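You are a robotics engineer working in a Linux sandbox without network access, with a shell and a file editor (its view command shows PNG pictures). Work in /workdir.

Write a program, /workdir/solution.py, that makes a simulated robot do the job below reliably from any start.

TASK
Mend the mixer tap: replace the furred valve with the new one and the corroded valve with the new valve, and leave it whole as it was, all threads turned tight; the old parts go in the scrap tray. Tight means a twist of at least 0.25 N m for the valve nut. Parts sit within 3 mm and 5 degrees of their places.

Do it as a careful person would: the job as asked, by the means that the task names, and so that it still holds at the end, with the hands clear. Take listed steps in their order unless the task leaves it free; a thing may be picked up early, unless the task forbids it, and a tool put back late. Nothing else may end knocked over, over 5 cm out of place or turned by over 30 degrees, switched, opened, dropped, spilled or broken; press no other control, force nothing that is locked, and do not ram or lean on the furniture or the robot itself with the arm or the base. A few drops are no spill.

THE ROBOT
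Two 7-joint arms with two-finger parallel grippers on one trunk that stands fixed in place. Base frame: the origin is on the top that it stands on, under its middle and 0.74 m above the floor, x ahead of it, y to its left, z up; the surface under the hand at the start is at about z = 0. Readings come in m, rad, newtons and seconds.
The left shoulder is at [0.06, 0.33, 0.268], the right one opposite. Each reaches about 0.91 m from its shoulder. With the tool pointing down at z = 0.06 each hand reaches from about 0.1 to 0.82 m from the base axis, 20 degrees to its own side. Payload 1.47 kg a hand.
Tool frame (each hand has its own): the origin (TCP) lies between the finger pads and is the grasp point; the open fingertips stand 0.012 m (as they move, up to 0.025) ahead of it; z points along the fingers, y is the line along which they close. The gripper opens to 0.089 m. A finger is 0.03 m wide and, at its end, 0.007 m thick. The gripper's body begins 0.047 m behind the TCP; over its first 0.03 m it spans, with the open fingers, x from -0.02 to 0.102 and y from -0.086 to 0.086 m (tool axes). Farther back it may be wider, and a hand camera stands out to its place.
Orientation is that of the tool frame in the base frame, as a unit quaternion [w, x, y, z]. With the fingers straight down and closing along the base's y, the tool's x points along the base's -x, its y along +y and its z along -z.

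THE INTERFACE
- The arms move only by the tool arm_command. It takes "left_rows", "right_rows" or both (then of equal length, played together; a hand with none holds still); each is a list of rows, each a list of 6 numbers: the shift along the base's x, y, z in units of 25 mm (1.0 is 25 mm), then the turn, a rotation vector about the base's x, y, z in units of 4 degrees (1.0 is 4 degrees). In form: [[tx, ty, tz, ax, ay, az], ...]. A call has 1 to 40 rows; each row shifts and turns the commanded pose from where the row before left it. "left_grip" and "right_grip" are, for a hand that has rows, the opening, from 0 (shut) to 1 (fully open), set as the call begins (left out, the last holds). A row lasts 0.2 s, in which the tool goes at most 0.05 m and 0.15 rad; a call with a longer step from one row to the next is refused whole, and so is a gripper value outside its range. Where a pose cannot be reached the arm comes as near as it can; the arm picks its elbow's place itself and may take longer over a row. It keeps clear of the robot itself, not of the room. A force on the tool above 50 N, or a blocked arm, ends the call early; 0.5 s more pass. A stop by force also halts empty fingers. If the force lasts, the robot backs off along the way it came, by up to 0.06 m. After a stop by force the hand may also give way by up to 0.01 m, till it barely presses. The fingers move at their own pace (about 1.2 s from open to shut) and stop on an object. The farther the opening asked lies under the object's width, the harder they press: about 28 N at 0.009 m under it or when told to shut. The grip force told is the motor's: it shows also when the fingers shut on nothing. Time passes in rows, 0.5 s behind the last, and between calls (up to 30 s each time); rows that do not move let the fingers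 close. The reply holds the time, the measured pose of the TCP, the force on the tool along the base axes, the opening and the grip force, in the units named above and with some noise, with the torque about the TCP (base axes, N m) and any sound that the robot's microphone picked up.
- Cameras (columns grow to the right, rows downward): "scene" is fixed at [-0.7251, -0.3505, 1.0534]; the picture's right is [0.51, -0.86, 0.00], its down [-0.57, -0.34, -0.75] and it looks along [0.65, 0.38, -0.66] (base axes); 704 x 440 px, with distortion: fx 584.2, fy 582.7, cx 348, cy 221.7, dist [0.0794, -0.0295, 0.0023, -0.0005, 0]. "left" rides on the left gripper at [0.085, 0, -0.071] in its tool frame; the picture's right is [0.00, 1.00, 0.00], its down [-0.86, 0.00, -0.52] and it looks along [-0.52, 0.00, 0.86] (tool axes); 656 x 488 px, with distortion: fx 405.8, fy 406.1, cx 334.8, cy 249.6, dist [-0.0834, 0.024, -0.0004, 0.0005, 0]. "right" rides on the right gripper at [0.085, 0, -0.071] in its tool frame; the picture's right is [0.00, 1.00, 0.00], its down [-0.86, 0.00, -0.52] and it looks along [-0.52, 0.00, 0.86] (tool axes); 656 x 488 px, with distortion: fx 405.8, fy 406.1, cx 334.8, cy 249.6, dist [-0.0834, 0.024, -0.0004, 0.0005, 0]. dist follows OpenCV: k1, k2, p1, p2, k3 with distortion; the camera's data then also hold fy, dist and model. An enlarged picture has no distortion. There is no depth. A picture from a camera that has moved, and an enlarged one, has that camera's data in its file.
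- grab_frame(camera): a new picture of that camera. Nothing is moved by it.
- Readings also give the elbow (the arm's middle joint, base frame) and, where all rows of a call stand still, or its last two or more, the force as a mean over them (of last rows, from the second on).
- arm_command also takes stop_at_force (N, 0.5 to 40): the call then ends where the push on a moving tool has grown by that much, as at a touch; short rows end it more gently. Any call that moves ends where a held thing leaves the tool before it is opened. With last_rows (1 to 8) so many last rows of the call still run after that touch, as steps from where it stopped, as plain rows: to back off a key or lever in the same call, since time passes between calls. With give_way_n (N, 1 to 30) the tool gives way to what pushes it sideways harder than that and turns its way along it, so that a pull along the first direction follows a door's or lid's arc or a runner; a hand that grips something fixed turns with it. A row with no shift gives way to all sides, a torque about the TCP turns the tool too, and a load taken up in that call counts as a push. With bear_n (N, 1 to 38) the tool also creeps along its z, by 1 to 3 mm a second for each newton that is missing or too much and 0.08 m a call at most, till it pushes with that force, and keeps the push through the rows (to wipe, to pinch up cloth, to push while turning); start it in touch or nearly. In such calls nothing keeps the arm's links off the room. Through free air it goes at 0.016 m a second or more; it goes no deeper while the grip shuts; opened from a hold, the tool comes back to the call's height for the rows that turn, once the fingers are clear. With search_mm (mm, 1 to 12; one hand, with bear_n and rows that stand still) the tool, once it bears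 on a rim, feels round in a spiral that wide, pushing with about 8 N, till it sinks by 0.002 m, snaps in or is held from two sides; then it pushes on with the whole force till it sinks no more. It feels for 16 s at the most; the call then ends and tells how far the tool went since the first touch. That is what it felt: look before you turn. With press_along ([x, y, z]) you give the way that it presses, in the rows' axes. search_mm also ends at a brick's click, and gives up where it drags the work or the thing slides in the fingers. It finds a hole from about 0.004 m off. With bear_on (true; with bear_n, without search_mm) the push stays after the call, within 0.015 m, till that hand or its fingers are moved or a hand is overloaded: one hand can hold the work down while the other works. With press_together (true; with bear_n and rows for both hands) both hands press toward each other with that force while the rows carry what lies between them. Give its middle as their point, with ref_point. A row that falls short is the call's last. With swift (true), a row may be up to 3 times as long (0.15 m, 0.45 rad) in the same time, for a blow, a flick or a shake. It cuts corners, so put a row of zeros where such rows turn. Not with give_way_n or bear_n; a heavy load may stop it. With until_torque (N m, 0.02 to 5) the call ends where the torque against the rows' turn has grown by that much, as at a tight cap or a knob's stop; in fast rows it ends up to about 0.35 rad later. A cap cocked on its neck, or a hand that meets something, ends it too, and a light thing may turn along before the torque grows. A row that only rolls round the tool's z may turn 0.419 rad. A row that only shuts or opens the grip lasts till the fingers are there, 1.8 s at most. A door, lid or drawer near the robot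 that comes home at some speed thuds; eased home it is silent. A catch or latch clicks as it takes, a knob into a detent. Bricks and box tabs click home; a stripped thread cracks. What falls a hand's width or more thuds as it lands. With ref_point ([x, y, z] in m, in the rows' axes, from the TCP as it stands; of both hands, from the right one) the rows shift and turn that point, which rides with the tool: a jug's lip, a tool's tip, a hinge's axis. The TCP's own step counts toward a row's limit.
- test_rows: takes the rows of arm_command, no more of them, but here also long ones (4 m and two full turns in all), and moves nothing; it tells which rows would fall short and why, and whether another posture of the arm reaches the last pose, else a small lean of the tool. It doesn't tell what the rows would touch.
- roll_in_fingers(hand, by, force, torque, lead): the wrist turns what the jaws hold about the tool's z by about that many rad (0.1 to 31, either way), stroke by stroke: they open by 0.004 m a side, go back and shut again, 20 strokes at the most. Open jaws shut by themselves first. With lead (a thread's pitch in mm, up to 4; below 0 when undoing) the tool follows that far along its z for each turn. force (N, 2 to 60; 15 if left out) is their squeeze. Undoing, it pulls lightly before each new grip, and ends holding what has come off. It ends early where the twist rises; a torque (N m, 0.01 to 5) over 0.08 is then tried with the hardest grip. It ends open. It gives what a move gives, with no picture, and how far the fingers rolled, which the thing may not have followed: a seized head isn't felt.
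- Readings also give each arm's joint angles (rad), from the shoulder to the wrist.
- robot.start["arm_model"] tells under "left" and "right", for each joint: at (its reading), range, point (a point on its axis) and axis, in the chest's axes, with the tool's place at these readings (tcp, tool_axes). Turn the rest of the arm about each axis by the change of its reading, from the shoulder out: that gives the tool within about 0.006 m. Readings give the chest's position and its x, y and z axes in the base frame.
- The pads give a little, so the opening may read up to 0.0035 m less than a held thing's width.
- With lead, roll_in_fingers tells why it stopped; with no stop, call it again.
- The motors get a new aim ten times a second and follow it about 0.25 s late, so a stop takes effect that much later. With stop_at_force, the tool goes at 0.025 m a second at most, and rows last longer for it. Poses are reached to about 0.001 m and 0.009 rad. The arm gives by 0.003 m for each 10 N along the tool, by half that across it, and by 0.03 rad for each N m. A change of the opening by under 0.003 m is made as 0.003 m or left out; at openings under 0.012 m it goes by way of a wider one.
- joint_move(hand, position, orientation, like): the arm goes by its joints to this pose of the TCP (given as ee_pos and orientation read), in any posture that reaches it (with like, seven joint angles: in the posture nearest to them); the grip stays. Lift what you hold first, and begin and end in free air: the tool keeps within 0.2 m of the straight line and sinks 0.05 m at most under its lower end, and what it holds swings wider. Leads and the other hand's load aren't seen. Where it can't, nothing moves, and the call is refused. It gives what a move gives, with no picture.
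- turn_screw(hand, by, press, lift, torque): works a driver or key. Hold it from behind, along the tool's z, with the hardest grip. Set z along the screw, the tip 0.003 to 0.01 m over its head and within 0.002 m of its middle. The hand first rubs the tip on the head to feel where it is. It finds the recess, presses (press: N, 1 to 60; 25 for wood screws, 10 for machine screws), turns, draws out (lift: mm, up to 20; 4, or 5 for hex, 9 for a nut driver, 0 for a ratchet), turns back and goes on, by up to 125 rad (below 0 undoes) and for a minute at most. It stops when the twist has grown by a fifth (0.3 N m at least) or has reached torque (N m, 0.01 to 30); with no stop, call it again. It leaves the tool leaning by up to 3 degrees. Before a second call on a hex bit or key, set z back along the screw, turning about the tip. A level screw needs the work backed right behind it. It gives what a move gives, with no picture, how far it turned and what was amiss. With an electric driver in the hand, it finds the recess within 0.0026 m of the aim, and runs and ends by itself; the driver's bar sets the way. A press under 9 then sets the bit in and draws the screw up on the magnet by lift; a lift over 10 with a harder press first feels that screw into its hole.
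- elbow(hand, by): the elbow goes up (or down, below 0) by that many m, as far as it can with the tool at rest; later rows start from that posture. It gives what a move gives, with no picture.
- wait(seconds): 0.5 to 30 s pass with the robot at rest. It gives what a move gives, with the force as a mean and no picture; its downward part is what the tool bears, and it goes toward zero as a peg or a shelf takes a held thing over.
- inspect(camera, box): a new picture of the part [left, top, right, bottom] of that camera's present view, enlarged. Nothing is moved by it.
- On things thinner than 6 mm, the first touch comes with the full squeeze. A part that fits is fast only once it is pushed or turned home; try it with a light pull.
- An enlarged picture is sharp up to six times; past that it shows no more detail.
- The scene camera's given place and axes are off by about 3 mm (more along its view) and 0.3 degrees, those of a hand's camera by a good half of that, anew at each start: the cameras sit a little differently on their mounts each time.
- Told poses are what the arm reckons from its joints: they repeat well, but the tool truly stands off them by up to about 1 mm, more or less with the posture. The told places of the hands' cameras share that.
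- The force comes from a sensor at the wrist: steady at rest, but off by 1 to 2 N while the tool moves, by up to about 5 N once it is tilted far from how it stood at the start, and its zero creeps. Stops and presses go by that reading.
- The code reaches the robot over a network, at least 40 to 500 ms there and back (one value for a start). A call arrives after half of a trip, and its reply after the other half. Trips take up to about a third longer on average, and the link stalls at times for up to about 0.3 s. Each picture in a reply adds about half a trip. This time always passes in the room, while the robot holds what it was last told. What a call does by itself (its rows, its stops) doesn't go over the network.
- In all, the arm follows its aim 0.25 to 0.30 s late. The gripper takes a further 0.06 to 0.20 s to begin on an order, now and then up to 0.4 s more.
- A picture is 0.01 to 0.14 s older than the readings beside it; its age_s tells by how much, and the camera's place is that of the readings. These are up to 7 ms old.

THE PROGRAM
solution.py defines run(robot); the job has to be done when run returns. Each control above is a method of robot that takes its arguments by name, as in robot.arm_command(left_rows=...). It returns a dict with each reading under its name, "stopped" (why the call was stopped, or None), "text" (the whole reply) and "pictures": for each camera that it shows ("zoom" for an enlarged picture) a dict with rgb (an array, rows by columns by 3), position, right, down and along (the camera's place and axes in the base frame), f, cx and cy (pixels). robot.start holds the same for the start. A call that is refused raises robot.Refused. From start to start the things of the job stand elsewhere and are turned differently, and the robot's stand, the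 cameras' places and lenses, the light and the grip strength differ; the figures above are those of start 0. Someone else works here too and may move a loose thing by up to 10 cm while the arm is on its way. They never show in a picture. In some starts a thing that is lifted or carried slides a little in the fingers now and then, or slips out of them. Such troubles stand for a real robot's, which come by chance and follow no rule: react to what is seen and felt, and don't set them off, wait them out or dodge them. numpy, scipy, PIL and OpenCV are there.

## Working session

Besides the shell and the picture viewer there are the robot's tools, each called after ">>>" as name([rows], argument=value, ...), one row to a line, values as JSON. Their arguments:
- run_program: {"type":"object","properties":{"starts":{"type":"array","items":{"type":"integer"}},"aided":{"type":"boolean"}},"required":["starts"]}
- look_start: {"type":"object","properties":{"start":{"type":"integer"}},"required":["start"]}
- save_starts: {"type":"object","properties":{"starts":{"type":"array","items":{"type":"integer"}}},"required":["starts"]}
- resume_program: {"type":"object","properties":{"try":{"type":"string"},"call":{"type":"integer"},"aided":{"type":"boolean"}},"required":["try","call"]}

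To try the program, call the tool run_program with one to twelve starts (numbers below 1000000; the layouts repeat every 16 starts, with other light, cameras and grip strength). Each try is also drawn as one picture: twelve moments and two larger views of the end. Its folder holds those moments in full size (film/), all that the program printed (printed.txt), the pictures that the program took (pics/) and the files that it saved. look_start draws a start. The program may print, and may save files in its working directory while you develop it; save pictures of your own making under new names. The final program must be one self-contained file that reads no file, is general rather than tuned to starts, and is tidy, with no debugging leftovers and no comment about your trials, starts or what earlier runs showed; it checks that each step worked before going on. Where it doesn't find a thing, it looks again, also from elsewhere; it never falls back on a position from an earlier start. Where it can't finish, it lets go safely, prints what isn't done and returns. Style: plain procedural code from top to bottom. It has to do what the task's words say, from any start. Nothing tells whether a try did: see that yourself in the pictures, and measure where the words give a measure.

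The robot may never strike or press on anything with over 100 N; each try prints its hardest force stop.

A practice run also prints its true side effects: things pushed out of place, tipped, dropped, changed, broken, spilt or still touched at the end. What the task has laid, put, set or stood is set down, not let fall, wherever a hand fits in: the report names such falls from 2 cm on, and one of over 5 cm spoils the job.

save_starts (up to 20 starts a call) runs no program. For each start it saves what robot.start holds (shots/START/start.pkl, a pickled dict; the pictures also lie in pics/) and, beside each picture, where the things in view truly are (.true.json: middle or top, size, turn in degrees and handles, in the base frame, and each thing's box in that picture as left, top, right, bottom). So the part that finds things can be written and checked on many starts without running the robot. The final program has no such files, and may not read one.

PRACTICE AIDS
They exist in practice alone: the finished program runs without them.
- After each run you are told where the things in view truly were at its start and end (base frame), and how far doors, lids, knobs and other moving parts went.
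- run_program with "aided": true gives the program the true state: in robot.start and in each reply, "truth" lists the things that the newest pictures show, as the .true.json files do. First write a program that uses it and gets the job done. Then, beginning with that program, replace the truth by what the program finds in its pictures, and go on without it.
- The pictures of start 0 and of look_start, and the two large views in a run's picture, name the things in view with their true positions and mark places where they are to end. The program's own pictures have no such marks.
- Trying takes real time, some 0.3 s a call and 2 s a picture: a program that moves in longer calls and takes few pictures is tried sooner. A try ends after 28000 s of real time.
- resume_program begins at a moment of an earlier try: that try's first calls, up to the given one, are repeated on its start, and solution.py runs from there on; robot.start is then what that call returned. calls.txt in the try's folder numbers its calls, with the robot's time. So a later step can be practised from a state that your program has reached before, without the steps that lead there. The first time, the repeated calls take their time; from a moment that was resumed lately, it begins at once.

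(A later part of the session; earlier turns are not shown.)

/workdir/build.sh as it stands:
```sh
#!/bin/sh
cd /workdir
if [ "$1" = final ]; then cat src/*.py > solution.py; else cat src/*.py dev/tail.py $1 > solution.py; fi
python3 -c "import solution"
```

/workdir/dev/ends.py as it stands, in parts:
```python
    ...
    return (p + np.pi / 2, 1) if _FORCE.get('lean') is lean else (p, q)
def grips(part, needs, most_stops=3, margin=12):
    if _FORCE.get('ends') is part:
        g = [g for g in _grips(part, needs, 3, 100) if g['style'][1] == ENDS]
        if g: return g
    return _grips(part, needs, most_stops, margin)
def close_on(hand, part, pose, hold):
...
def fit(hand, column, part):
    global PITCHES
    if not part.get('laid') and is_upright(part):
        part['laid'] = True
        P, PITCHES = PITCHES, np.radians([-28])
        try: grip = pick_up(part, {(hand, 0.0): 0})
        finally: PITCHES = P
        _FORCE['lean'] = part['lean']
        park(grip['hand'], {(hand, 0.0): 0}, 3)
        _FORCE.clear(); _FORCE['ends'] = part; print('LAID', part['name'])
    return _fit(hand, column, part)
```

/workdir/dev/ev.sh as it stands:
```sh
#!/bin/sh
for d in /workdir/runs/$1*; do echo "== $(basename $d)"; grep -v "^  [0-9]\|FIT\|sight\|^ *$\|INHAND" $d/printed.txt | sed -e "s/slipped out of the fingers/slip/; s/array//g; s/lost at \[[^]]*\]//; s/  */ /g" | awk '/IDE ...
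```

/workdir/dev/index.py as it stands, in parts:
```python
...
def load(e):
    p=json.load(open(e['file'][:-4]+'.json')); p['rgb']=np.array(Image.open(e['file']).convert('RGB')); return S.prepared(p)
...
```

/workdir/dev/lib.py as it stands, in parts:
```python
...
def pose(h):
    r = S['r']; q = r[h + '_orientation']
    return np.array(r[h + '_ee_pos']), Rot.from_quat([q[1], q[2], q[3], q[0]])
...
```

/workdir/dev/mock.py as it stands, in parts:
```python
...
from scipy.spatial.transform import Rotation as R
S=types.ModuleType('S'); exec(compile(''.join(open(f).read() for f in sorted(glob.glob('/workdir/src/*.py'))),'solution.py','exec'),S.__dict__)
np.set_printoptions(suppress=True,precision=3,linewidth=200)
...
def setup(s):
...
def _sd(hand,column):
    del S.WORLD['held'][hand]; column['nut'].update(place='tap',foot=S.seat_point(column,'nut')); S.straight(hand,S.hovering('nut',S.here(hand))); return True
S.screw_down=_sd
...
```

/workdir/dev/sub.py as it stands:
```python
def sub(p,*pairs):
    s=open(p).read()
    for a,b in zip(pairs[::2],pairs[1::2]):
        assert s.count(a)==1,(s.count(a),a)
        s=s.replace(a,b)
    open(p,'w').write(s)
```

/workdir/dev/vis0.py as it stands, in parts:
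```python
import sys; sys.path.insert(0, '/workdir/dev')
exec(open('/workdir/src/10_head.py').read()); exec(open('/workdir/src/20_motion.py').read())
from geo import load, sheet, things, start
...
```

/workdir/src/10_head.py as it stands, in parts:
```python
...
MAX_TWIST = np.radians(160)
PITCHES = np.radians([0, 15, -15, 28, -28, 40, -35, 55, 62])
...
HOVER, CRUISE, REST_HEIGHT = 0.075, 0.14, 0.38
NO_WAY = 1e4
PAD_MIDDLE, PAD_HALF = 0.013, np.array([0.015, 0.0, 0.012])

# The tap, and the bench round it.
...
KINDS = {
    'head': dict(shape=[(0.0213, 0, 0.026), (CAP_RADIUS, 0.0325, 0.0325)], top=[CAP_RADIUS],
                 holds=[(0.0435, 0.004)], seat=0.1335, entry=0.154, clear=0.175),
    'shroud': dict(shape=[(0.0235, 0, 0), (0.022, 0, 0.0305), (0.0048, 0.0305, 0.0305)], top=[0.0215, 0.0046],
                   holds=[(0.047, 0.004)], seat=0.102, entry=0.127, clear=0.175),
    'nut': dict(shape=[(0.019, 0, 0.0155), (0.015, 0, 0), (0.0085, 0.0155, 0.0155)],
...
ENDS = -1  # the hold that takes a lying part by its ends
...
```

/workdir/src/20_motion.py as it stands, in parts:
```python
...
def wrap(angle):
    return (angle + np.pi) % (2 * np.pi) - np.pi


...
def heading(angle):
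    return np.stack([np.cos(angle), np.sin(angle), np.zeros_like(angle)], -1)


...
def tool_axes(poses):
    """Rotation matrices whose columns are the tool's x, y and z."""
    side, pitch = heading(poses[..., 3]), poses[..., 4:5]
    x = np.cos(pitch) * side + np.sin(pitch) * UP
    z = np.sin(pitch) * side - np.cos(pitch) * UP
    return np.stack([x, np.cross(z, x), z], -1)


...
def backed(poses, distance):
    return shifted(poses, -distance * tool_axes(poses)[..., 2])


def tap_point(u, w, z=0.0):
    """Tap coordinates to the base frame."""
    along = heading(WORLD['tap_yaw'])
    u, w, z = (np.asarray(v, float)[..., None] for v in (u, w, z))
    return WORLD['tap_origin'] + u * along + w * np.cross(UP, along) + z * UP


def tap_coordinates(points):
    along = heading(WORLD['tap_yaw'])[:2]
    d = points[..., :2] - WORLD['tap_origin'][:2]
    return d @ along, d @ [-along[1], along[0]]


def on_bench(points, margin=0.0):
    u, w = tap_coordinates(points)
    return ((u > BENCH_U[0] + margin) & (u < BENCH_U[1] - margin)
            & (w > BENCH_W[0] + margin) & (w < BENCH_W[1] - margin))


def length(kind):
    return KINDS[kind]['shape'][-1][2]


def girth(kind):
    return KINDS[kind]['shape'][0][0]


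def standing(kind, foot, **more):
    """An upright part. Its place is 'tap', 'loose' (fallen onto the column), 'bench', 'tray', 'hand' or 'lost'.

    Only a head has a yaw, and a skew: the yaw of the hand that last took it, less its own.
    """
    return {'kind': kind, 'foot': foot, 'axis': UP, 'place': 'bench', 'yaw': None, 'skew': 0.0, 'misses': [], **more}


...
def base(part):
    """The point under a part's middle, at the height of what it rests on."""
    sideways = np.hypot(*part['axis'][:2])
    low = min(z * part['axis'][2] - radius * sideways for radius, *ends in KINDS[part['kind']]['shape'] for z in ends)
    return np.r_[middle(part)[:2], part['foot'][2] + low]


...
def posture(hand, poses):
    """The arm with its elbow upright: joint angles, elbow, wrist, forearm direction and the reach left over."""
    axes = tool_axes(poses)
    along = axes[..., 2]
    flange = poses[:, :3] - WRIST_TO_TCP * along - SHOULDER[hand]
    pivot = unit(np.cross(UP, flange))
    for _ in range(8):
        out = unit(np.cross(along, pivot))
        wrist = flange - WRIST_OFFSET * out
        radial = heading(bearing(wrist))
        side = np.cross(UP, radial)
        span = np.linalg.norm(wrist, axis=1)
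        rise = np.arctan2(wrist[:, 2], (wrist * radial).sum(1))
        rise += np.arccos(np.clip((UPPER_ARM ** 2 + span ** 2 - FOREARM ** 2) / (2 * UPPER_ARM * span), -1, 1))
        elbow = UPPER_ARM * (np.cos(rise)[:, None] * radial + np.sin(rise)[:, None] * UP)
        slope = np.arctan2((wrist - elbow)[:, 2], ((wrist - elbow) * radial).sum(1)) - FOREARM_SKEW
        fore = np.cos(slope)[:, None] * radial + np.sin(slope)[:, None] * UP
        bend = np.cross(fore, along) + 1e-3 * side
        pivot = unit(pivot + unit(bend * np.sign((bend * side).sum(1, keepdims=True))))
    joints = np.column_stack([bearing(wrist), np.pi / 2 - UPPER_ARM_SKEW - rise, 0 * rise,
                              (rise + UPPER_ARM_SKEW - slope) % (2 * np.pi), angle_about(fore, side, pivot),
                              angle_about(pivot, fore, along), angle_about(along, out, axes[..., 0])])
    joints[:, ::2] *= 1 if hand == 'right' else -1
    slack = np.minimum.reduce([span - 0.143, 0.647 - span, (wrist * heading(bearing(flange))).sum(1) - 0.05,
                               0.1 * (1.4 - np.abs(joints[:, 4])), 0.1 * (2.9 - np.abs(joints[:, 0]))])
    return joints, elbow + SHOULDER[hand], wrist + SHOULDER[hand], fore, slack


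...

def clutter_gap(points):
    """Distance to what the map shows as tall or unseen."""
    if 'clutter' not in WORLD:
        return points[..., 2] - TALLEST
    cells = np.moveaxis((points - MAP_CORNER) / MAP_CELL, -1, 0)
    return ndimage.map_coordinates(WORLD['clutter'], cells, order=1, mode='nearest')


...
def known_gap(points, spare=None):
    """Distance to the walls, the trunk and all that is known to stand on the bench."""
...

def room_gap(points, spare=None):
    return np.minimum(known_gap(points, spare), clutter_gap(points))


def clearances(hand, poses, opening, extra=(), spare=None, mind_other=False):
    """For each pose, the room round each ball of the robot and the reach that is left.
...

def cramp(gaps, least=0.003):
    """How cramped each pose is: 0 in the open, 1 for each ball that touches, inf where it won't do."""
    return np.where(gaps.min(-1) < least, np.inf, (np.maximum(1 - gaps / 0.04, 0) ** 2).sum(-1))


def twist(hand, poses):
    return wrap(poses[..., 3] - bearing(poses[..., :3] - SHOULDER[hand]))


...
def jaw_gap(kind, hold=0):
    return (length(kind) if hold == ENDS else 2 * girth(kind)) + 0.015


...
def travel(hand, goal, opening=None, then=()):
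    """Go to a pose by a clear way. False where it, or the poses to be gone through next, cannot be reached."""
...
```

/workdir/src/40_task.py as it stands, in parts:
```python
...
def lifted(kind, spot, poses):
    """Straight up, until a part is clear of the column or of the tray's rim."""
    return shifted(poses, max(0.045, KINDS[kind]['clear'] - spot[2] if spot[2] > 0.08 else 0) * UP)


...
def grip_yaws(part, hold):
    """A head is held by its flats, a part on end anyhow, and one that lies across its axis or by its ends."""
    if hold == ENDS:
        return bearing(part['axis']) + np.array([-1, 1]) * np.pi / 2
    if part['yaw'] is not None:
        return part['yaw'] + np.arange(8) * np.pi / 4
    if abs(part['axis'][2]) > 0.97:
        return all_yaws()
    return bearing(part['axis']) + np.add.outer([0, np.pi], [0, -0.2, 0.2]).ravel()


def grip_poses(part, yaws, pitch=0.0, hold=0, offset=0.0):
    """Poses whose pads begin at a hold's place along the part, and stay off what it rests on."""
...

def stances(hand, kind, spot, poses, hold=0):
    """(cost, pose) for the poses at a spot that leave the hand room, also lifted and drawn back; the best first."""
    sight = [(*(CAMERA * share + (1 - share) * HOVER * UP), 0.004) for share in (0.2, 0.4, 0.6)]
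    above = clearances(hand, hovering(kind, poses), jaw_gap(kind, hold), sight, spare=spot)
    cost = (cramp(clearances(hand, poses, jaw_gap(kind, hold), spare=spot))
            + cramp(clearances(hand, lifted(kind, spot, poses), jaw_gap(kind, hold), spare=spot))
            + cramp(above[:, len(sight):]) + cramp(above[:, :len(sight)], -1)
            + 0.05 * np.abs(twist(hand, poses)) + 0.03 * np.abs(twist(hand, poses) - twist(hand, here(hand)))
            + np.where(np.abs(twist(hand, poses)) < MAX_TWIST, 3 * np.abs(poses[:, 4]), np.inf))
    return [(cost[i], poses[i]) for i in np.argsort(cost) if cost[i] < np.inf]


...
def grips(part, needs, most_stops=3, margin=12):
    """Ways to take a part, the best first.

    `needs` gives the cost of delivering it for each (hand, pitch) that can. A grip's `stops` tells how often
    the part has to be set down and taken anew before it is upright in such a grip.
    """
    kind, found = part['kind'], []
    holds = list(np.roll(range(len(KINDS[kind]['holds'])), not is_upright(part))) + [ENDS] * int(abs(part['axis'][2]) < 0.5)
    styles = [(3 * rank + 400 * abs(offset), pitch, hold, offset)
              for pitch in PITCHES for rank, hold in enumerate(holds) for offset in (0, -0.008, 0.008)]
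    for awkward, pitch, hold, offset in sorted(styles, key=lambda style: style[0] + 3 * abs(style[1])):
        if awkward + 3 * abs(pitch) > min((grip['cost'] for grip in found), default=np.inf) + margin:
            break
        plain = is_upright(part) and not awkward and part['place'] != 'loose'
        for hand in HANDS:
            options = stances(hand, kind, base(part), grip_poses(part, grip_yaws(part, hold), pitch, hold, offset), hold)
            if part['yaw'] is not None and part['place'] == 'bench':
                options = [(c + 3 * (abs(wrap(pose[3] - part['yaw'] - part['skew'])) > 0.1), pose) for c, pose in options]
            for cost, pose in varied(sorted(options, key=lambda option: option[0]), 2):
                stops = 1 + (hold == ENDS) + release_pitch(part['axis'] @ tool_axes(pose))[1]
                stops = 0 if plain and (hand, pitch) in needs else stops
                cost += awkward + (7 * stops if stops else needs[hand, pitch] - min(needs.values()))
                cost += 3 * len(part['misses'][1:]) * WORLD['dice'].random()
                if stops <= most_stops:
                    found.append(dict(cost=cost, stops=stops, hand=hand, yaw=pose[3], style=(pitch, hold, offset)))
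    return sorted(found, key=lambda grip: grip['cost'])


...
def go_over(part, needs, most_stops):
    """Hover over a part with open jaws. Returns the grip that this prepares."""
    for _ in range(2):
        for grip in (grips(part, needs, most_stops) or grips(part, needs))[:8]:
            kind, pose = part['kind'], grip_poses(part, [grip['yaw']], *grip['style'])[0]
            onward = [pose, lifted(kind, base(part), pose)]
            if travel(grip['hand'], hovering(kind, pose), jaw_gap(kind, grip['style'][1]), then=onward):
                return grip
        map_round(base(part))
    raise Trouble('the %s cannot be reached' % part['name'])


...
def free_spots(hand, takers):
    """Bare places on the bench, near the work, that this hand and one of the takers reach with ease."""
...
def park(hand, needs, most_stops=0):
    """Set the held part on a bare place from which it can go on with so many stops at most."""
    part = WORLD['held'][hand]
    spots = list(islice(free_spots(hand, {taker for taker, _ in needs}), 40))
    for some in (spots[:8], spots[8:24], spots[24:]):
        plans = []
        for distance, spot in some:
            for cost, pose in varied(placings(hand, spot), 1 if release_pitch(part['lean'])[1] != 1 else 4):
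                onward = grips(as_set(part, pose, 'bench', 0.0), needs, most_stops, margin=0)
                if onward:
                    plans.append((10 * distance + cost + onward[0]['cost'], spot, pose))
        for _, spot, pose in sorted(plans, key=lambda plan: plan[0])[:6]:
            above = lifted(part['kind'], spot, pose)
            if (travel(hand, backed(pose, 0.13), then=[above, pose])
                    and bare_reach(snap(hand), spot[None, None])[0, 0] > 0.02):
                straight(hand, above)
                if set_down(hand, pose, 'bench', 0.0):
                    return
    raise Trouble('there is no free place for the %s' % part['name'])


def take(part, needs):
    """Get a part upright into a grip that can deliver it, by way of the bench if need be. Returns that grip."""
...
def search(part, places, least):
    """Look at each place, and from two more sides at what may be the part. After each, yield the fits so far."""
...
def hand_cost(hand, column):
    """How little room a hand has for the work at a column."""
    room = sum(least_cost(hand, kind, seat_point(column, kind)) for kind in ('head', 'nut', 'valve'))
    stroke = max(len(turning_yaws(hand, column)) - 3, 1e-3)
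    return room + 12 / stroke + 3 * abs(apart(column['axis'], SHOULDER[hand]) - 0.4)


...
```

>>> run_program(starts=[26,20], aided=true)

```text
start 26: the program ran to its end; ended at 712 s after 388 calls; force stops 0; side effects: none; picture: runs/032_start26/film.png
truly, at the start (base frame, m): tap shroud middle [0.255, 0.34, 0.117], turned -90.0 degrees; new valve middle [0.319, 0.332, 0.033], turned -114.0 degrees; tap shroud middle [0.255, 0.16, 0.117], turned -90.0 degrees; hot tap head middle [0.255, 0.34, 0.15], turned -90.0 degrees; cold tap head middle [0.255, 0.16, 0.15], turned -90.0 degrees; tap scrap top [0.154, -0.053, 0.004], turned -126.0 degrees; mixer tap leaflet middle [0.524, -0.109, 0.133], turned -78.0 degrees; valve block middle [0.255, 0.53, 0.008], turned -90.0 degrees
truly, at the end (base frame, m): tap shroud middle [0.39, 0.48, 0.015], turned -135.0 degrees; new valve middle [0.447, 0.744, 0.012], turned -150.0 degrees; tap shroud middle [0.255, 0.16, 0.117], turned -90.0 degrees; valve nut middle [0.332, 0.591, 0.008], turned -129.0 degrees; hot tap head middle [0.431, 0.36, 0.016], turned -90.0 degrees; cold tap head middle [0.255, 0.16, 0.15], turned -90.0 degrees; furred valve middle [0.153, -0.052, 0.037], turned -180.0 degrees; tap scrap top [0.154, -0.053, 0.004], turned -126.0 degrees; mixer tap leaflet middle [0.524, -0.109, 0.133], turned -78.0 degrees

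start 20: the program ran to its end; ended at 483 s after 268 calls; force stops 0; side effects: none; picture: runs/032_start20/film.png
truly, at the start (base frame, m): new valve middle [0.372, 0.209, 0.033], turned 41.0 degrees; tap shroud middle [0.255, 0.14, 0.117], turned -90.0 degrees; new valve middle [0.15, 0.153, 0.033], turned -176.0 degrees; tap shroud middle [0.255, -0.04, 0.117], turned -90.0 degrees; hot tap head middle [0.255, 0.14, 0.15], turned -90.0 degrees; cold tap head middle [0.255, -0.04, 0.15], turned -90.0 degrees; tap scrap top [0.228, -0.24, 0.004], turned -121.0 degrees; mixer tap leaflet middle [0.565, -0.228, 0.133], turned -93.0 degrees; valve block middle [0.255, 0.33, 0.008], turned -90.0 degrees; scrap tray middle [0.228, -0.24, 0.014], turned -121.0 degrees
truly, at the end (base frame, m): new valve middle [0.372, 0.209, 0.033], turned 41.0 degrees; tap shroud middle [0.34, 0.271, 0.015], turned -75.0 degrees; new valve middle [0.346, -0.266, 0.012], turned 163.0 degrees; tap shroud middle [0.255, -0.04, 0.117], turned -90.0 degrees; valve nut middle [0.381, -0.079, 0.008], turned 2.0 degrees; hot tap head middle [0.48, 0.17, 0.016], turned -90.0 degrees; cold tap head middle [0.255, -0.04, 0.15], turned -90.0 degrees; furred valve middle [0.229, -0.239, 0.037], turned -88.0 degrees; tap scrap top [0.228, -0.24, 0.004], turned -121.0 degrees; mixer tap leaflet middle [0.565, -0.228, 0.133], turned -93.0 degrees; scrap tray middle [0.228, -0.24, 0.014], turned -121.0 degrees
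```

```bash
cd /workdir && sh dev/ev.sh 032; for s in 20 26; do n=$(grep -n "LAID" runs/032_start$s/printed.txt | head -1 | cut -d: -f1); sed -n "$((n-4)),$((n+26))p" runs/032_start$s/printed.txt | sed 's/head pan, tilt: [^]]*]//' | cut -c1-170; echo; done
```

```text
== 032_start20
not finished: there is no free place for the new valve | cpu 32 | 

== 032_start26
not finished: there is no free place for the new valve | cpu 140 | 


sed: invalid option -- '4'
Usage: sed [OPTION]... {script-only-if-no-other-script} [input-file]...

  -n, --quiet, --silent
                 suppress automatic printing of pattern space
      --debug
                 annotate program execution
  -e script, --expression=script
                 add the script to the commands to be executed
  -f script-file, --file=script-file
                 add the contents of script-file to the commands to be executed
  --follow-symlinks
                 follow symlinks when processing in place
  -i[SUFFIX], --in-place[=SUFFIX]
                 edit files in place (makes backup if SUFFIX supplied)
  -l N, --line-length=N
                 specify the desired line-wrap length for the 'l' command
  --posix
                 disable all GNU extensions.
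  -E, -r, --regexp-extended
                 use extended regular expressions in the script
                 (for portability use POSIX -E).
  -s, --separate
                 consider files as separate rather than as a single,
                 continuous long stream.
      --sandbox
                 operate in sandbox mode (disable e/r/w commands).
  -u, --unbuffered
                 load minimal amounts of data from the input files and flush
                 the output buffers more often
  -z, --null-data
                 separate lines by NUL characters
      --help     display this help and exit
      --version  output version information and exit

If no -e, --expression, -f, or --file option is given, then the first
non-option argument is taken as the sed script to interpret.  All
remaining arguments are names of input files; if no input files are
specified, then the standard input is read.

GNU sed home page: <https://www.gnu.org/software/sed/>.
General help using GNU software: <https://www.gnu.org/gethelp/>.
sed: invalid option -- '4'
Usage: sed [OPTION]... {script-only-if-no-other-script} [input-file]...

  -n, --quiet, --silent
                 suppress automatic printing of pattern space
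      --debug
                 annotate program execution
  -e script, --expression=script
                 add the script to the commands to be executed
  -f script-file, --file=script-file
                 add the contents of script-file to the commands to be executed
  --follow-symlinks
                 follow symlinks when processing in place
  -i[SUFFIX], --in-place[=SUFFIX]
                 edit files in place (makes backup if SUFFIX supplied)
  -l N, --line-length=N
                 specify the desired line-wrap length for the 'l' command
  --posix
                 disable all GNU extensions.
  -E, -r, --regexp-extended
                 use extended regular expressions in the script
                 (for portability use POSIX -E).
  -s, --separate
                 consider files as separate rather than as a single,
                 continuous long stream.
      --sandbox
                 operate in sandbox mode (disable e/r/w commands).
  -u, --unbuffered
                 load minimal amounts of data from the input files and flush
                 the output buffers more often
  -z, --null-data
                 separate lines by NUL characters
      --help     display this help and exit
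      --version  output version information and exit

If no -e, --expression, -f, or --file option is given, then the first
non-option argument is taken as the sed script to interpret.  All
remaining arguments are names of input files; if no input files are
specified, then the standard input is read.

GNU sed home page: <https://www.gnu.org/software/sed/>.
General help using GNU software: <https://www.gnu.org/gethelp/>.
```

```bash
cd /workdir/dev && cat > t7.py <<'E'
from mock import *
rng=np.random.default_rng(0)
for s in map(int,sys.argv[1:]):
  for kind in S.KINDS:
    for tilt in (180,90):
        rb=setup(s); W=S.WORLD; c=W['column']=W['columns'][0]
        hand=min((S.hand_cost(h,c),h) for h in S.HANDS)[1]
        spots=list(S.islice(S.free_spots(hand,{hand}),20)); spot=spots[rng.integers(len(spots))][1]
        axis=-S.UP if tilt==180 else S.heading(rng.uniform(0,6.28))
        p=S.standing(kind,spot,axis=axis,name=kind); p['foot']=p['foot']-S.base(p)[2]*S.UP; W['parts'].append(p)
        print('\n',s,tilt,end='')
        try: S.take(p,{(hand,0.0):0})
        except S.Trouble as e: print(' TROUBLE',e,end='')
E
(python3 t7.py 4 1 > /tmp/a.txt & python3 t7.py 10 7 > /tmp/b.txt; wait); cat /tmp/a.txt /tmp/b.txt | cut -c1-200
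```

```text
 4 180 | head l c16 s2 (-28,0,0) ->[0.4  0.03] | head l c15 s1 (-35,0,0.008) NOROUTE l [0.529 0.251 0.113 4.189 0.96 ] ->[0.48 0.16] | head r c3 s0
 4 90 | head l c9 s1 (-28,0,0) ->[0.48 0.18] | head r c2 s0
 4 180 | shroud l c17 s2 (-28,0,0) ->[0.4  0.02] | shroud l c14 s1 (-35,0,0.008) ->[0.48 0.16] | shroud r c0 s0
 4 90 | shroud l c11 s1 (-35,0,0) ->[0.48 0.16] | shroud r c0 s0
 4 180 | nut l c17 s2 (-28,0,0) ->[0.48 0.27] | nut l c10 s1 (-28,0,0) ->[0.49 0.18] | nut r c0 s0
 4 90 | nut r c17 s2 ->[0.49 0.16] | nut l c9 s1 (-28,0,0) ->[0.48 0.18] | nut r c0 s0
 4 180 | valve l c17 s2 (-35,2,0) ->[0.51 0.16] | valve l c11 s1 (-28,2,0) ->[0.48 0.19] | valve r c0 s0
 4 90 | valve r c14 s2 (0,2,0) ->[0.49 0.12] | valve l c9 s1 (-28,2,0) ->[0.5  0.17] | valve r c0 s0
 1 180 | head r c16 s2 (-28,0,0) ->[ 0.39 -0.03] | head l c9 s1 (-28,0,0) ->[ 0.4  -0.03] | head l c0 s0
 1 90 | head r c19 s1 (-28,0,0.008) ->[ 0.38 -0.07] | head l c0 s0
 1 180 | shroud r c16 s2 (-28,0,0) ->[ 0.39 -0.02] | shroud l c9 s1 (-28,0,0) ->[ 0.38 -0.08] | shroud l c0 s0
 1 90 | shroud r c9 s1 (-28,0,0) ->[ 0.35 -0.04] | shroud l c0 s0
 1 180 | nut r c16 s2 (-28,0,0) ->[ 0.37 -0.  ] | nut r c9 s1 (-28,0,0) ->[ 0.36 -0.04] | nut l c0 s0
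 1 90 | nut r c9 s1 (-28,0,0) ->[ 0.35 -0.04] | nut l c0 s0
 1 180 | valve l c16 s2 (-28,2,0) ->[0.34 0.03] | valve l c8 s1 (-28,2,0) ->[0.35 0.03] | valve l c0 s0
 1 90 | valve l c9 s1 (-28,2,0) ->[0.31 0.08] | valve l c0 s0
 10 180 | head l c16 s2 (-28,0,0) ->[0.39 0.46] | head l c9 s1 (-28,0,0) ->[0.39 0.47] | head l c0 s0
 10 90 TROUBLE the head cannot be reached
 10 180 | shroud l c16 s2 (-28,0,0) ->[0.38 0.49] | shroud l c9 s1 (-28,0,0) ->[0.4  0.42] | shroud l c0 s0
 10 90 | shroud l c9 s1 (-28,0,0) ->[0.4  0.42] | shroud l c0 s0
 10 180 | nut l c16 s2 (-28,0,0) ->[0.37 0.5 ] | nut l c9 s1 (-28,0,0) ->[0.35 0.52] | nut l c0 s0
 10 90 | nut l c9 s1 (-28,0,0) ->[0.4  0.42] | nut l c0 s0
 10 180 | valve l c16 s2 (-28,2,0) ->[0.47 0.39] | valve l c9 s1 (-28,2,0) ->[0.41 0.42] | valve l c0 s0
 10 90 TROUBLE the valve cannot be reached
 7 180 | head l c16 s2 (-28,0,0) ->[0.39 0.14] | head l c9 s1 (-28,0,0) ->[0.36 0.11] | head l c0 s0
 7 90 | head r c9 s1 (-28,0,0) ->[0.39 0.03] | head l c0 s0
 7 180 | shroud r c16 s2 (-28,0,0) ->[0.36 0.1 ] | shroud r c9 s1 (-28,0,0) ->[0.35 0.11] | shroud l c0 s0
 7 90 | shroud l c9 s1 (-28,0,0) ->[0.36 0.06] | shroud l c0 s0
 7 180 | nut l c16 s2 (-28,0,0) ->[0.39 0.08] | nut l c8 s1 (-28,0,0) ->[0.36 0.03] | nut l c0 s0
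 7 90 | nut l c9 s1 (-28,0,0) ->[0.35 0.13] | nut l c0 s0
 7 180 | valve l c16 s2 (-28,2,0) ->[0.39 0.05] | valve l c8 s1 (-28,2,0) ->[0.36 0.02] | valve l c0 s0
 7 90 | valve r c16 s1 (-35,1,0) ->[0.37 0.03] | valve l c0 s0
```

```bash
cd /workdir/dev && cat > t8.py <<'E'
from mock import *
rng=np.random.default_rng(0)
s=10
for kind in S.KINDS:
    for tilt in (180,90):
        rb=setup(s); W=S.WORLD; c=W['column']=W['columns'][0]
        hand=min((S.hand_cost(h,c),h) for h in S.HANDS)[1]
        spots=list(S.islice(S.free_spots(hand,{hand}),20)); spot=spots[rng.integers(len(spots))][1]
        axis=-S.UP if tilt==180 else S.heading(rng.uniform(0,6.28))
        if tilt==180 or kind not in ('head','valve'): continue
        p=S.standing(kind,spot,axis=axis,name=kind); p['foot']=p['foot']-S.base(p)[2]*S.UP; W['parts'].append(p)
        g=S.grips(p,{(hand,0.0):0}); print(kind,spot,axis,S.tap_coordinates(spot),len(g),[(x['hand'],round(x['cost']),round(np.degrees(x['yaw'])),x['style']) for x in g[:3]])
        for h in S.HANDS:
          for hold in (0,-1):
            for pitch in np.radians([0,28,-28]):
                poses=S.grip_poses(p,S.grip_yaws(p,hold),pitch,hold)
                if h=='left': print(h,hold,pitch.round(1),np.degrees(S.twist(h,poses)).round(),S.clearances(h,poses,0.06,spare=S.base(p)).min(1),S.clearances(h,poses,0.06,spare=S.base(p)).argmin(1))
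E
python3 t8.py | cut -c1-220; grep -v "^ *$" ../runs/032_start20/printed.txt | tail -14 | sed 's/head pan, tilt: [^]]*]//' | cut -c1-150
```

```text
head [0.4 0.2 0. ] [-0.123  0.992  0.   ] (np.float64(0.05044493052202602), np.float64(0.14521576484656534)) 0 []
left 0 0.0 [115. 104. 127. -65. -76. -53.] [-0.029 -0.028 -0.028 -0.029 -0.028 -0.028] [18 18 18 18 18 18]
left 0 0.5 [116. 104. 127. -66. -78. -55.] [-0.038 -0.038 -0.043 -0.017 -0.018 -0.018] [20 20 20 17 17 18]
left 0 -0.5 [114. 102. 125. -64. -76. -53.] [-0.014 -0.019 -0.018 -0.038 -0.038 -0.043] [18 16 18 20 20 20]
left -1 0.0 [  26. -154.] [-0.026 -0.026] [18 18]
left -1 0.5 [  26. -155.] [-0.018 -0.013] [18  6]
left -1 -0.5 [  25. -154.] [-0.019 -0.029] [16  7]
valve [0.4 0.2 0. ] [-0.131 -0.991  0.   ] (np.float64(0.05044493052202602), np.float64(0.14521576484656534)) 0 []
left 0 0.0 [-70. -82. -59. 110.  98. 121.] [-0.026 -0.008 -0.026  0.002  0.002  0.006] [15 15  7 17 17 17]
left 0 0.5 [-70. -82. -59. 111. 100. 123.] [-0.036 -0.029 -0.034 -0.043 -0.029 -0.05 ] [19 18 19 18 18 20]
left 0 -0.5 [-69. -80. -57. 110.  98. 121.] [-0.043 -0.029 -0.05  -0.036 -0.029 -0.034] [18 18 20 19 18 19]
left -1 0.0 [-162.   18.] [-0.001  0.007] [15  5]
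left -1 0.5 [-162.   19.] [-0.009 -0.004] [20 19]
left -1 -0.5 [-161.   18.] [-0.031 -0.009] [15 20]
  249 pic right snap<park<stand_back
  251 r 452 15 [0.3504 -0.2549 0.2199 -114 -0] j3 -0.05 F[0.4 0.5 -0.8] Tz 0.00 op 0.0160 g 28 travel<park<stand_back 
  252 r 454 JM [0.2051 -0.0675 0.2199 -15 0] j3 -0.01 F[0.4 0.4 -0.6] Tz 0.00 op 0.0160 g 28 travel<park<stand_back 
  254 r 458 19 [0.3958 0.2759 0.0796 -15 62] j3 0.06 F[0.7 0.6 -0.4] Tz -0.14 op 0.0160 g 28 travel<park<stand_back 
  256 pic right snap<park<stand_back
  258 r 468 38 [0.3562 -0.2459 0.0795 -105 62] j3 -0.17 F[0.1 -0.8 -1.2] Tz -0.04 op 0.0160 g 28 travel<park<stand_back 
  260 pic right snap<park<stand_back
  261 r 472 26 [0.3568 -0.2453 0.0247 -105 61] j3 -0.20 F[-0.1 -0.2 0.5] Tz -0.05 op 0.0160 g 28 feel_down<stand_back stopped in row 13 (right hand): 
  262 r 473 15 [0.3568 -0.2451 0.0247 -105 61] j3 -0.20 F[-0.2 -0.4 0.3] Tz -0.03 op 0.0160 g 28 feel_down<stand_back stopped in row 2 (right hand): t
  263 r 474 1 [0.3568 -0.2450 0.0246 -105 62] j3 -0.20 F[0.2 -0.9 -0.7] Tz -0.05 op 0.0355 g 0 set_jaws<stand_back 
  265 r 479 17 [0.3301 -0.2282 0.4758 -82 -0] j3 -0.32 F[0.5 0.1 -0.4] Tz 0.00 op 0.0355 g 0 retire<withdraw<stand_back 
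  266 r 481 JM [0.3395 -0.2555 0.4761 -91 0] j3 0.02 F[0.5 0.1 -0.3] Tz 0.00 op 0.0355 g 0 retire<withdraw<stand_back 
  268 r 483 7 [0.3886 -0.2422 0.3793 -99 -0] j3 0.05 F[0.6 0.2 -0.4] Tz 0.01 op 0.0355 g 0 retire<withdraw<stand_back 
cpu 32
```

```bash
cd /workdir && python3 - <<'E'
import sys; sys.path.insert(0,'dev')
from sub import sub
sub('src/40_task.py',"if (travel(hand, backed(pose, 0.13), then=[above, pose])","if (travel(hand, backed(pose, 0.11 + length(part['kind'])), then=[above, pose])")
E
cd dev; ls ../runs | grep ^024 | tr '\n' ' '; cat > t9.py <<'E'
from mock import *
import os
res=[]
for s in map(int,sys.argv[2:]):
    if not os.path.exists(f'/workdir/runs/024_start{s}/log.pkl'): continue
    rng=np.random.default_rng(s)
    rb=setup(s); W=S.WORLD; c=W['column']=W['columns'][0]
    hand=min((S.hand_cost(h,c),h) for h in S.HANDS)[1]
    n=0
    while n<24:
        spot=S.tap_point(rng.normal(0,0.17),rng.normal(0.06,0.13)); kind=list(S.KINDS)[n%4]
        axis=[S.UP,-S.UP,S.heading(rng.uniform(0,6.28)),S.heading(rng.uniform(0,6.28))][n//4%4]
        p=S.standing(kind,spot-axis*S.length(kind)/2,axis=axis,name=kind); p['foot']=p['foot']-S.base(p)[2]*S.UP
        ends=np.array([p['foot'],p['foot']+axis*S.length(kind)])*[1,1,0]+[0,0,0.012]
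        if not S.on_bench(spot) or S.known_gap(ends).min()<S.girth(kind) or S.clutter_gap(ends).min()<0.001: continue
        n+=1; W['parts'].append(p)
        g=S.grips(p,{(hand,0.0):0},margin=0); W['parts'].pop()
        res.append((s,kind,axis,spot,np.array(S.tap_coordinates(spot)),S.clutter_gap(ends).min(),g[0] if g else None))
pickle.dump(res,open(sys.argv[1],'wb'))
E
cat > t10.py <<'E'
import pickle,numpy as np
np.set_printoptions(suppress=True,precision=2)
R=pickle.load(open('/tmp/a.pkl','rb'))+pickle.load(open('/tmp/b.pkl','rb'))
print(len(R),'none',sum(r[-1] is None for r in R),'ends',sum(r[-1] is not None and r[-1]['style'][1]==-1 for r in R))
for r in R:
    if r[-1] is None: print(r[0],r[1],r[2],'xy',r[3][:2],'uw',r[4],'clut %.3f'%r[5])
E
time (python3 t9.py /tmp/a.pkl 0 1 2 3 4 5 6 7 & python3 t9.py /tmp/b.pkl 8 9 10 11 12 13 14 15; wait); python3 t10.py
```

```text
024_start0 024_start1 024_start10 024_start12 024_start13 024_start14 024_start2 024_start3 024_start4 024_start7 024_start8 024_start9 288 none 36 ends 9
0 head [0.12 0.99 0.  ] xy [0.3  0.03] uw [0.07 0.15] clut 0.047
0 head [ 0.44 -0.9   0.  ] xy [0.35 0.06] uw [0.04 0.19] clut 0.005
0 head [0. 0. 1.] xy [0.35 0.1 ] uw [-0.   0.2] clut 0.024
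0 nut [0. 0. 1.] xy [0.26 0.04] uw [0.06 0.11] clut 0.090
1 head [0. 0. 1.] xy [ 0.37 -0.26] uw [0.06 0.17] clut 0.031
1 shroud [0. 0. 1.] xy [ 0.32 -0.35] uw [0.15 0.12] clut 0.027
1 nut [0. 0. 1.] xy [ 0.3  -0.26] uw [0.06 0.1 ] clut 0.055
1 head [-0. -0. -1.] xy [ 0.29 -0.24] uw [0.04 0.09] clut 0.078
1 head [-0.19 -0.98  0.  ] xy [ 0.3  -0.21] uw [0.01 0.1 ] clut 0.084
1 shroud [-0.79  0.61  0.  ] xy [ 0.33 -0.28] uw [0.08 0.12] clut 0.014
1 valve [ 1.   -0.03  0.  ] xy [ 0.31 -0.41] uw [0.21 0.11] clut 0.003
1 shroud [-0. -0. -1.] xy [ 0.11 -0.25] uw [ 0.05 -0.09] clut 0.240
1 valve [-0. -0. -1.] xy [ 0.29 -0.2 ] uw [-0.01  0.08] clut 0.114
2 shroud [-0.83  0.55  0.  ] xy [0.91 0.  ] uw [0.4 0.1] clut 0.073
3 shroud [0. 0. 1.] xy [0.74 0.1 ] uw [-0.15  0.49] clut 0.005
4 nut [0. 0. 1.] xy [0.34 0.03] uw [0.02 0.08] clut 0.148
4 shroud [-0. -0. -1.] xy [ 0.46 -0.06] uw [0.11 0.2 ] clut 0.014
7 head [0. 0. 1.] xy [ 0.3 -0.1] uw [0.  0.1] clut 0.120
7 shroud [0. 0. 1.] xy [ 0.13 -0.02] uw [-0.08 -0.07] clut 0.278
7 head [-0. -0. -1.] xy [ 0.28 -0.09] uw [-0.01  0.07] clut 0.138
7 shroud [-0. -0. -1.] xy [ 0.28 -0.08] uw [-0.02  0.07] clut 0.148
7 shroud [0. 0. 1.] xy [ 0.27 -0.13] uw [0.03 0.07] clut 0.103
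7 head [-0. -0. -1.] xy [ 0.28 -0.23] uw [0.13 0.08] clut 0.050
8 head [-0.95  0.31  0.  ] xy [ 0.38 -0.41] uw [0.31 0.13] clut 0.009
8 nut [0. 0. 1.] xy [ 0.44 -0.14] uw [0.04 0.19] clut 0.025
9 shroud [-0.74 -0.67  0.  ] xy [ 0.37 -0.  ] uw [0.06 0.11] clut 0.119
9 nut [-0.49  0.87  0.  ] xy [ 0.35 -0.03] uw [0.08 0.09] clut 0.136
9 valve [0.69 0.72 0.  ] xy [ 0.43 -0.2 ] uw [0.25 0.18] clut 0.005
10 head [0. 0. 1.] xy [0.33 0.29] uw [-0.04  0.08] clut 0.211
10 shroud [-0. -0. -1.] xy [0.38 0.12] uw [0.13 0.13] clut 0.032
13 head [0. 0. 1.] xy [ 0.47 -0.08] uw [0.02 0.21] clut 0.024
14 head [0. 0. 1.] xy [ 0.19 -0.02] uw [ 0.12 -0.07] clut 0.264
14 nut [0. 0. 1.] xy [0.67 0.04] uw [0.06 0.42] clut 0.020
14 head [-0. -0. -1.] xy [0.33 0.03] uw [0.07 0.08] clut 0.116
14 head [0.29 0.96 0.  ] xy [0.33 0.14] uw [-0.04  0.07] clut 0.149
14 shroud [0. 0. 1.] xy [0.33 0.1 ] uw [0.   0.07] clut 0.132
real	1m56.208s
user	3m47.735s
sys	0m0.764s
```

```bash
cd /workdir/dev; cat > t11.py <<'E'
from mock import *
R=[r for r in pickle.load(open(sys.argv[1],'rb')) if r[-1] is None]
src=''.join(open(f).read() for f in sorted(glob.glob('/workdir/src/*.py')))
import inspect,re
def fn(name):
    m=re.search(r'^def %s\(.*?(?=^def |^# ---)'%name,src,re.S|re.M); return m.group(0)
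V={'nolift':('lifted','max(0.045,','max(0.01,'),'nohover':('hovering','HOVER +','0.02 +'),'j5':('posture','1.4 - np','2.2 - np'),'clut':('room_gap','clutter_gap(points)','clutter_gap(points)+0.012'),
   'least':('cramp','least=0.003','least=-0.003'),'twist':('stances','< MAX_TWIST','< 9'),'yaws':('grip_yaws','[0, -0.2, 0.2]','[0,-0.2,0.2,-0.45,0.45]')}
last=None
for s,kind,axis,spot,uw,cl,_ in R:
    if s!=last: rb=setup(s); W=S.WORLD; c=W['column']=W['columns'][0]; hand=min((S.hand_cost(h,c),h) for h in S.HANDS)[1]; last=s
    p=S.standing(kind,spot-axis*S.length(kind)/2,axis=axis,name=kind); p['foot']=p['foot']-S.base(p)[2]*S.UP; W['parts'].append(p); out=[]
    for k,(f,a,b) in V.items():
        assert a in fn(f); exec(fn(f).replace(a,b),S.__dict__)
        if S.grips(p,{(hand,0.0):0},margin=-99): out.append(k)
        exec(fn(f),S.__dict__)
    P=S.PITCHES; S.PITCHES=np.radians([8,-8,21,-21,34,47,70,-42,-50])
    g=S.grips(p,{(hand,0.0):0},margin=-99)
    if g: out.append('p%.0f'%np.degrees(g[0]['style'][0]))
    S.PITCHES=P; W['parts'].pop()
    print(s,kind,'%.0f'%axis[2],uw.round(2),'%.2f'%cl,*out,flush=True)
E
time (python3 t11.py /tmp/a.pkl > /tmp/a.txt & python3 t11.py /tmp/b.pkl > /tmp/b.txt; wait); cat /tmp/a.txt /tmp/b.txt
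```

```text
0 head 0 [0.07 0.15] 0.05
0 head 0 [0.04 0.19] 0.00
0 head 1 [-0.   0.2] 0.02 clut least
0 nut 1 [0.06 0.11] 0.09 nohover clut least p-8
1 head 1 [0.06 0.17] 0.03 least
1 shroud 1 [0.15 0.12] 0.03
1 nut 1 [0.06 0.1 ] 0.06
1 head -1 [0.04 0.09] 0.08
1 head 0 [0.01 0.1 ] 0.08
1 shroud 0 [0.08 0.12] 0.01
1 valve 0 [0.21 0.11] 0.00 clut least twist yaws p-8
1 shroud -1 [ 0.05 -0.09] 0.24 least
1 valve -1 [-0.01  0.08] 0.11 least
2 shroud 0 [0.4 0.1] 0.07
3 shroud 1 [-0.15  0.49] 0.01 clut least
4 nut 1 [0.02 0.08] 0.15
4 shroud -1 [0.11 0.2 ] 0.01 clut least p-21
7 head 1 [0.  0.1] 0.12 nolift j5 least twist p-42
7 shroud 1 [-0.08 -0.07] 0.28
7 head -1 [-0.01  0.07] 0.14 least p70
7 shroud -1 [-0.02  0.07] 0.15 least p70
7 shroud 1 [0.03 0.07] 0.10
7 head -1 [0.13 0.08] 0.05
8 head 0 [0.31 0.13] 0.01 least twist yaws
8 nut 1 [0.04 0.19] 0.03
9 shroud 0 [0.06 0.11] 0.12 nohover clut least
9 nut 0 [0.08 0.09] 0.14 least yaws
9 valve 0 [0.25 0.18] 0.00 clut
10 head 1 [-0.04  0.08] 0.21
10 shroud -1 [0.13 0.13] 0.03 clut least
13 head 1 [0.02 0.21] 0.02 clut least p70
14 head 1 [ 0.12 -0.07] 0.26 least
14 nut 1 [0.06 0.42] 0.02
14 head -1 [0.07 0.08] 0.12 least
14 head 0 [-0.04  0.07] 0.15
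14 shroud 1 [0.   0.07] 0.13
real	2m20.993s
user	3m36.321s
sys	0m0.939s
```

```bash
cd /workdir && python3 - <<'E'
import sys; sys.path.insert(0,'dev')
from sub import sub
sub('src/10_head.py',"NO_WAY = 1e4\n","NO_WAY = 1e4\nCLEAR, SNUG = 0.003, -0.003  # least room round the balls that cover the robot; they are larger than it is\n")
sub('src/20_motion.py',"def cramp(gaps, least=0.003):","def cramp(gaps, least=CLEAR):")
sub('src/40_task.py',
"[0, -0.2, 0.2]","[0, -0.18, 0.18, -0.36, 0.36]",
"def stances(hand, kind, spot, poses, hold=0):","def stances(hand, kind, spot, poses, hold=0, least=CLEAR):",
'''    cost = (cramp(clearances(hand, poses, jaw_gap(kind, hold), spare=spot))
            + cramp(clearances(hand, lifted(kind, spot, poses), jaw_gap(kind, hold), spare=spot))
            + cramp(above[:, len(sight):]) +''','''    cost = (cramp(clearances(hand, poses, jaw_gap(kind, hold), spare=spot), least)
            + cramp(clearances(hand, lifted(kind, spot, poses), jaw_gap(kind, hold), spare=spot), least)
            + cramp(above[:, len(sight):], least) +''',
'''def grips(part, needs, most_stops=3, margin=12):''','''def misfit(part, pose, hold):
    """The cost of jaws that are askew to a part, or that take a head by other flats than before."""
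    other_flats = part['yaw'] is not None and part['place'] == 'bench' and np.cos(pose[3] - part['yaw'] - part['skew']) < 0.9
    return 3 * other_flats + 20 * (hold != ENDS) * (part['axis'] @ tool_axes(pose)[:, 1]) ** 2


def grips(part, needs, most_stops=3, least=CLEAR, margin=12):''',
'''            options = stances(hand, kind, base(part), grip_poses(part, grip_yaws(part, hold), pitch, hold, offset), hold)
            if part['yaw'] is not None and part['place'] == 'bench':
                options = [(c + 3 * (abs(wrap(pose[3] - part['yaw'] - part['skew'])) > 0.1), pose) for c, pose in options]
''','''            poses = grip_poses(part, grip_yaws(part, hold), pitch, hold, offset)
            options = [(c + misfit(part, pose, hold), pose) for c, pose in stances(hand, kind, base(part), poses, hold, least)]
''',
'''    for _ in range(2):
        for grip in (grips(part, needs, most_stops) or grips(part, needs))[:8]:
''','''    for least in (CLEAR, CLEAR, SNUG):
        for grip in (grips(part, needs, most_stops, least) or grips(part, needs, 3, least))[:8]:
''')
s=open('dev/ends.py').read().replace("most_stops=3, margin=12","most_stops=3, least=CLEAR, margin=12").replace("needs, 3, 100)","needs, 3, least, 100)").replace("most_stops, margin)","most_stops, least, margin)")
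s=s.replace("        P, PITCHES = PITCHES, np.radians([-28])\n","        P, PITCHES = PITCHES, np.radians([-28]); H = KINDS['valve']['holds']\n")
open('dev/ends.py','w').write(s)
E
./build.sh dev/ends.py
```

```text
(no output)
```

>>> run_program(starts=[26,20], aided=true)

```text
start 26: the program ran to its end; ended at 2357 s after 1219 calls; force stops 0; side effects: none; picture: runs/033_start26/film.png
truly, at the start (base frame, m): tap shroud middle [0.255, 0.34, 0.117], turned -90.0 degrees; new valve middle [0.319, 0.332, 0.033], turned -114.0 degrees; tap shroud middle [0.255, 0.16, 0.117], turned -90.0 degrees; hot tap head middle [0.255, 0.34, 0.15], turned -90.0 degrees; cold tap head middle [0.255, 0.16, 0.15], turned -90.0 degrees; tap scrap top [0.154, -0.053, 0.004], turned -126.0 degrees; mixer tap leaflet middle [0.524, -0.109, 0.133], turned -78.0 degrees; valve block middle [0.255, 0.53, 0.008], turned -90.0 degrees
truly, at the end (base frame, m): tap shroud middle [0.256, 0.34, 0.117], turned 24.0 degrees; tap shroud middle [0.256, 0.16, 0.117], turned 163.0 degrees; hot tap head middle [0.255, 0.34, 0.15], turned 90.0 degrees; cold tap head middle [0.255, 0.16, 0.15], turned 44.0 degrees; furred valve middle [0.154, -0.052, 0.037], turned -178.0 degrees; corroded valve middle [0.188, -0.04, 0.037], turned -180.0 degrees; tap scrap top [0.154, -0.053, 0.004], turned -126.0 degrees; mixer tap leaflet middle [0.524, -0.109, 0.133], turned -78.0 degrees; scrap tray middle [0.154, -0.053, 0.014], turned -126.0 degrees

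start 20: the program ran to its end; ended at 2310 s after 1159 calls; force stops 0; side effects: none; picture: runs/033_start20/film.png
truly, at the start (base frame, m): new valve middle [0.372, 0.209, 0.033], turned 41.0 degrees; tap shroud middle [0.255, 0.14, 0.117], turned -90.0 degrees; new valve middle [0.15, 0.153, 0.033], turned -176.0 degrees; tap shroud middle [0.255, -0.04, 0.117], turned -90.0 degrees; hot tap head middle [0.255, 0.14, 0.15], turned -90.0 degrees; cold tap head middle [0.255, -0.04, 0.15], turned -90.0 degrees; tap scrap top [0.228, -0.24, 0.004], turned -121.0 degrees; mixer tap leaflet middle [0.565, -0.228, 0.133], turned -93.0 degrees; valve block middle [0.255, 0.33, 0.008], turned -90.0 degrees; scrap tray middle [0.228, -0.24, 0.014], turned -121.0 degrees
truly, at the end (base frame, m): tap shroud middle [0.255, 0.14, 0.117], turned -96.0 degrees; tap shroud middle [0.255, -0.04, 0.117], turned -36.0 degrees; hot tap head middle [0.255, 0.14, 0.15], turned 179.0 degrees; cold tap head middle [0.255, -0.04, 0.15], turned -91.0 degrees; furred valve middle [0.229, -0.239, 0.037], turned -90.0 degrees; corroded valve middle [0.229, -0.274, 0.037], turned -120.0 degrees; tap scrap top [0.228, -0.24, 0.004], turned -121.0 degrees; mixer tap leaflet middle [0.565, -0.228, 0.133], turned -93.0 degrees
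```

```bash
cd /workdir && for s in 20 26; do echo == $s; grep -v "^  [0-9]\|FIT\|sight\|^ *$\|IDENT" runs/033_start$s/printed.txt | sed 's/lost at [^]]*]//; s/  */ /g' | cut -c1-150; grep -c elbow runs/033_start$s/calls.txt; done; grep "^  [0-9]" runs/033_start26/printed.txt | awk '{for(i=1;i<=NF;i++) if($i ~ /^F\[/){a=substr($i,3); b=$(i+1); c=$(i+2); sub(/]/,"",c); f=sqrt(a*a+b*b+c*c); if(f>12 && $0 !~ /press_cap|unscrew|holds_fast|strip/) print}}' | sed 's/head pan, tilt: [^]]*]//' | cut -c1-160
```

```text
== 20
LAID new valve
ENDS held new valve 0.024
LAID hot nut
ENDS held hot nut 0.0157
LAID hot shroud
ENDS held hot shroud 0.0301
LAID hot head
ENDS held hot head 0.0323
LAID new valve
ENDS held new valve 0.0659
LAID cold nut
ENDS held cold nut 0.0157
LAID cold shroud
ENDS held cold shroud 0.0467
LAID cold head
ENDS held cold head 0.0435
cpu 262
0
== 26
LAID new valve
ENDS held new valve 0.066
LAID hot nut
ENDS held hot nut 0.0156
LAID hot shroud
ENDS held hot shroud 0.0305
LAID hot head
ENDS held hot head 0.0324
LAID new valve
ENDS held new valve 0.066
LAID cold nut
ENDS held cold nut 0.0156
LAID cold shroud
ENDS held cold shroud 0.0475
LAID cold head
ENDS held cold head 0.0324
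the cold head did not go home
 SEEK cold head -> bench [0.4006 0.3488 0.0162] tilt 0 truth ('cold tap head', [0.401, 0.35, 0.016], 0, 150.0)
cpu 736
0
```

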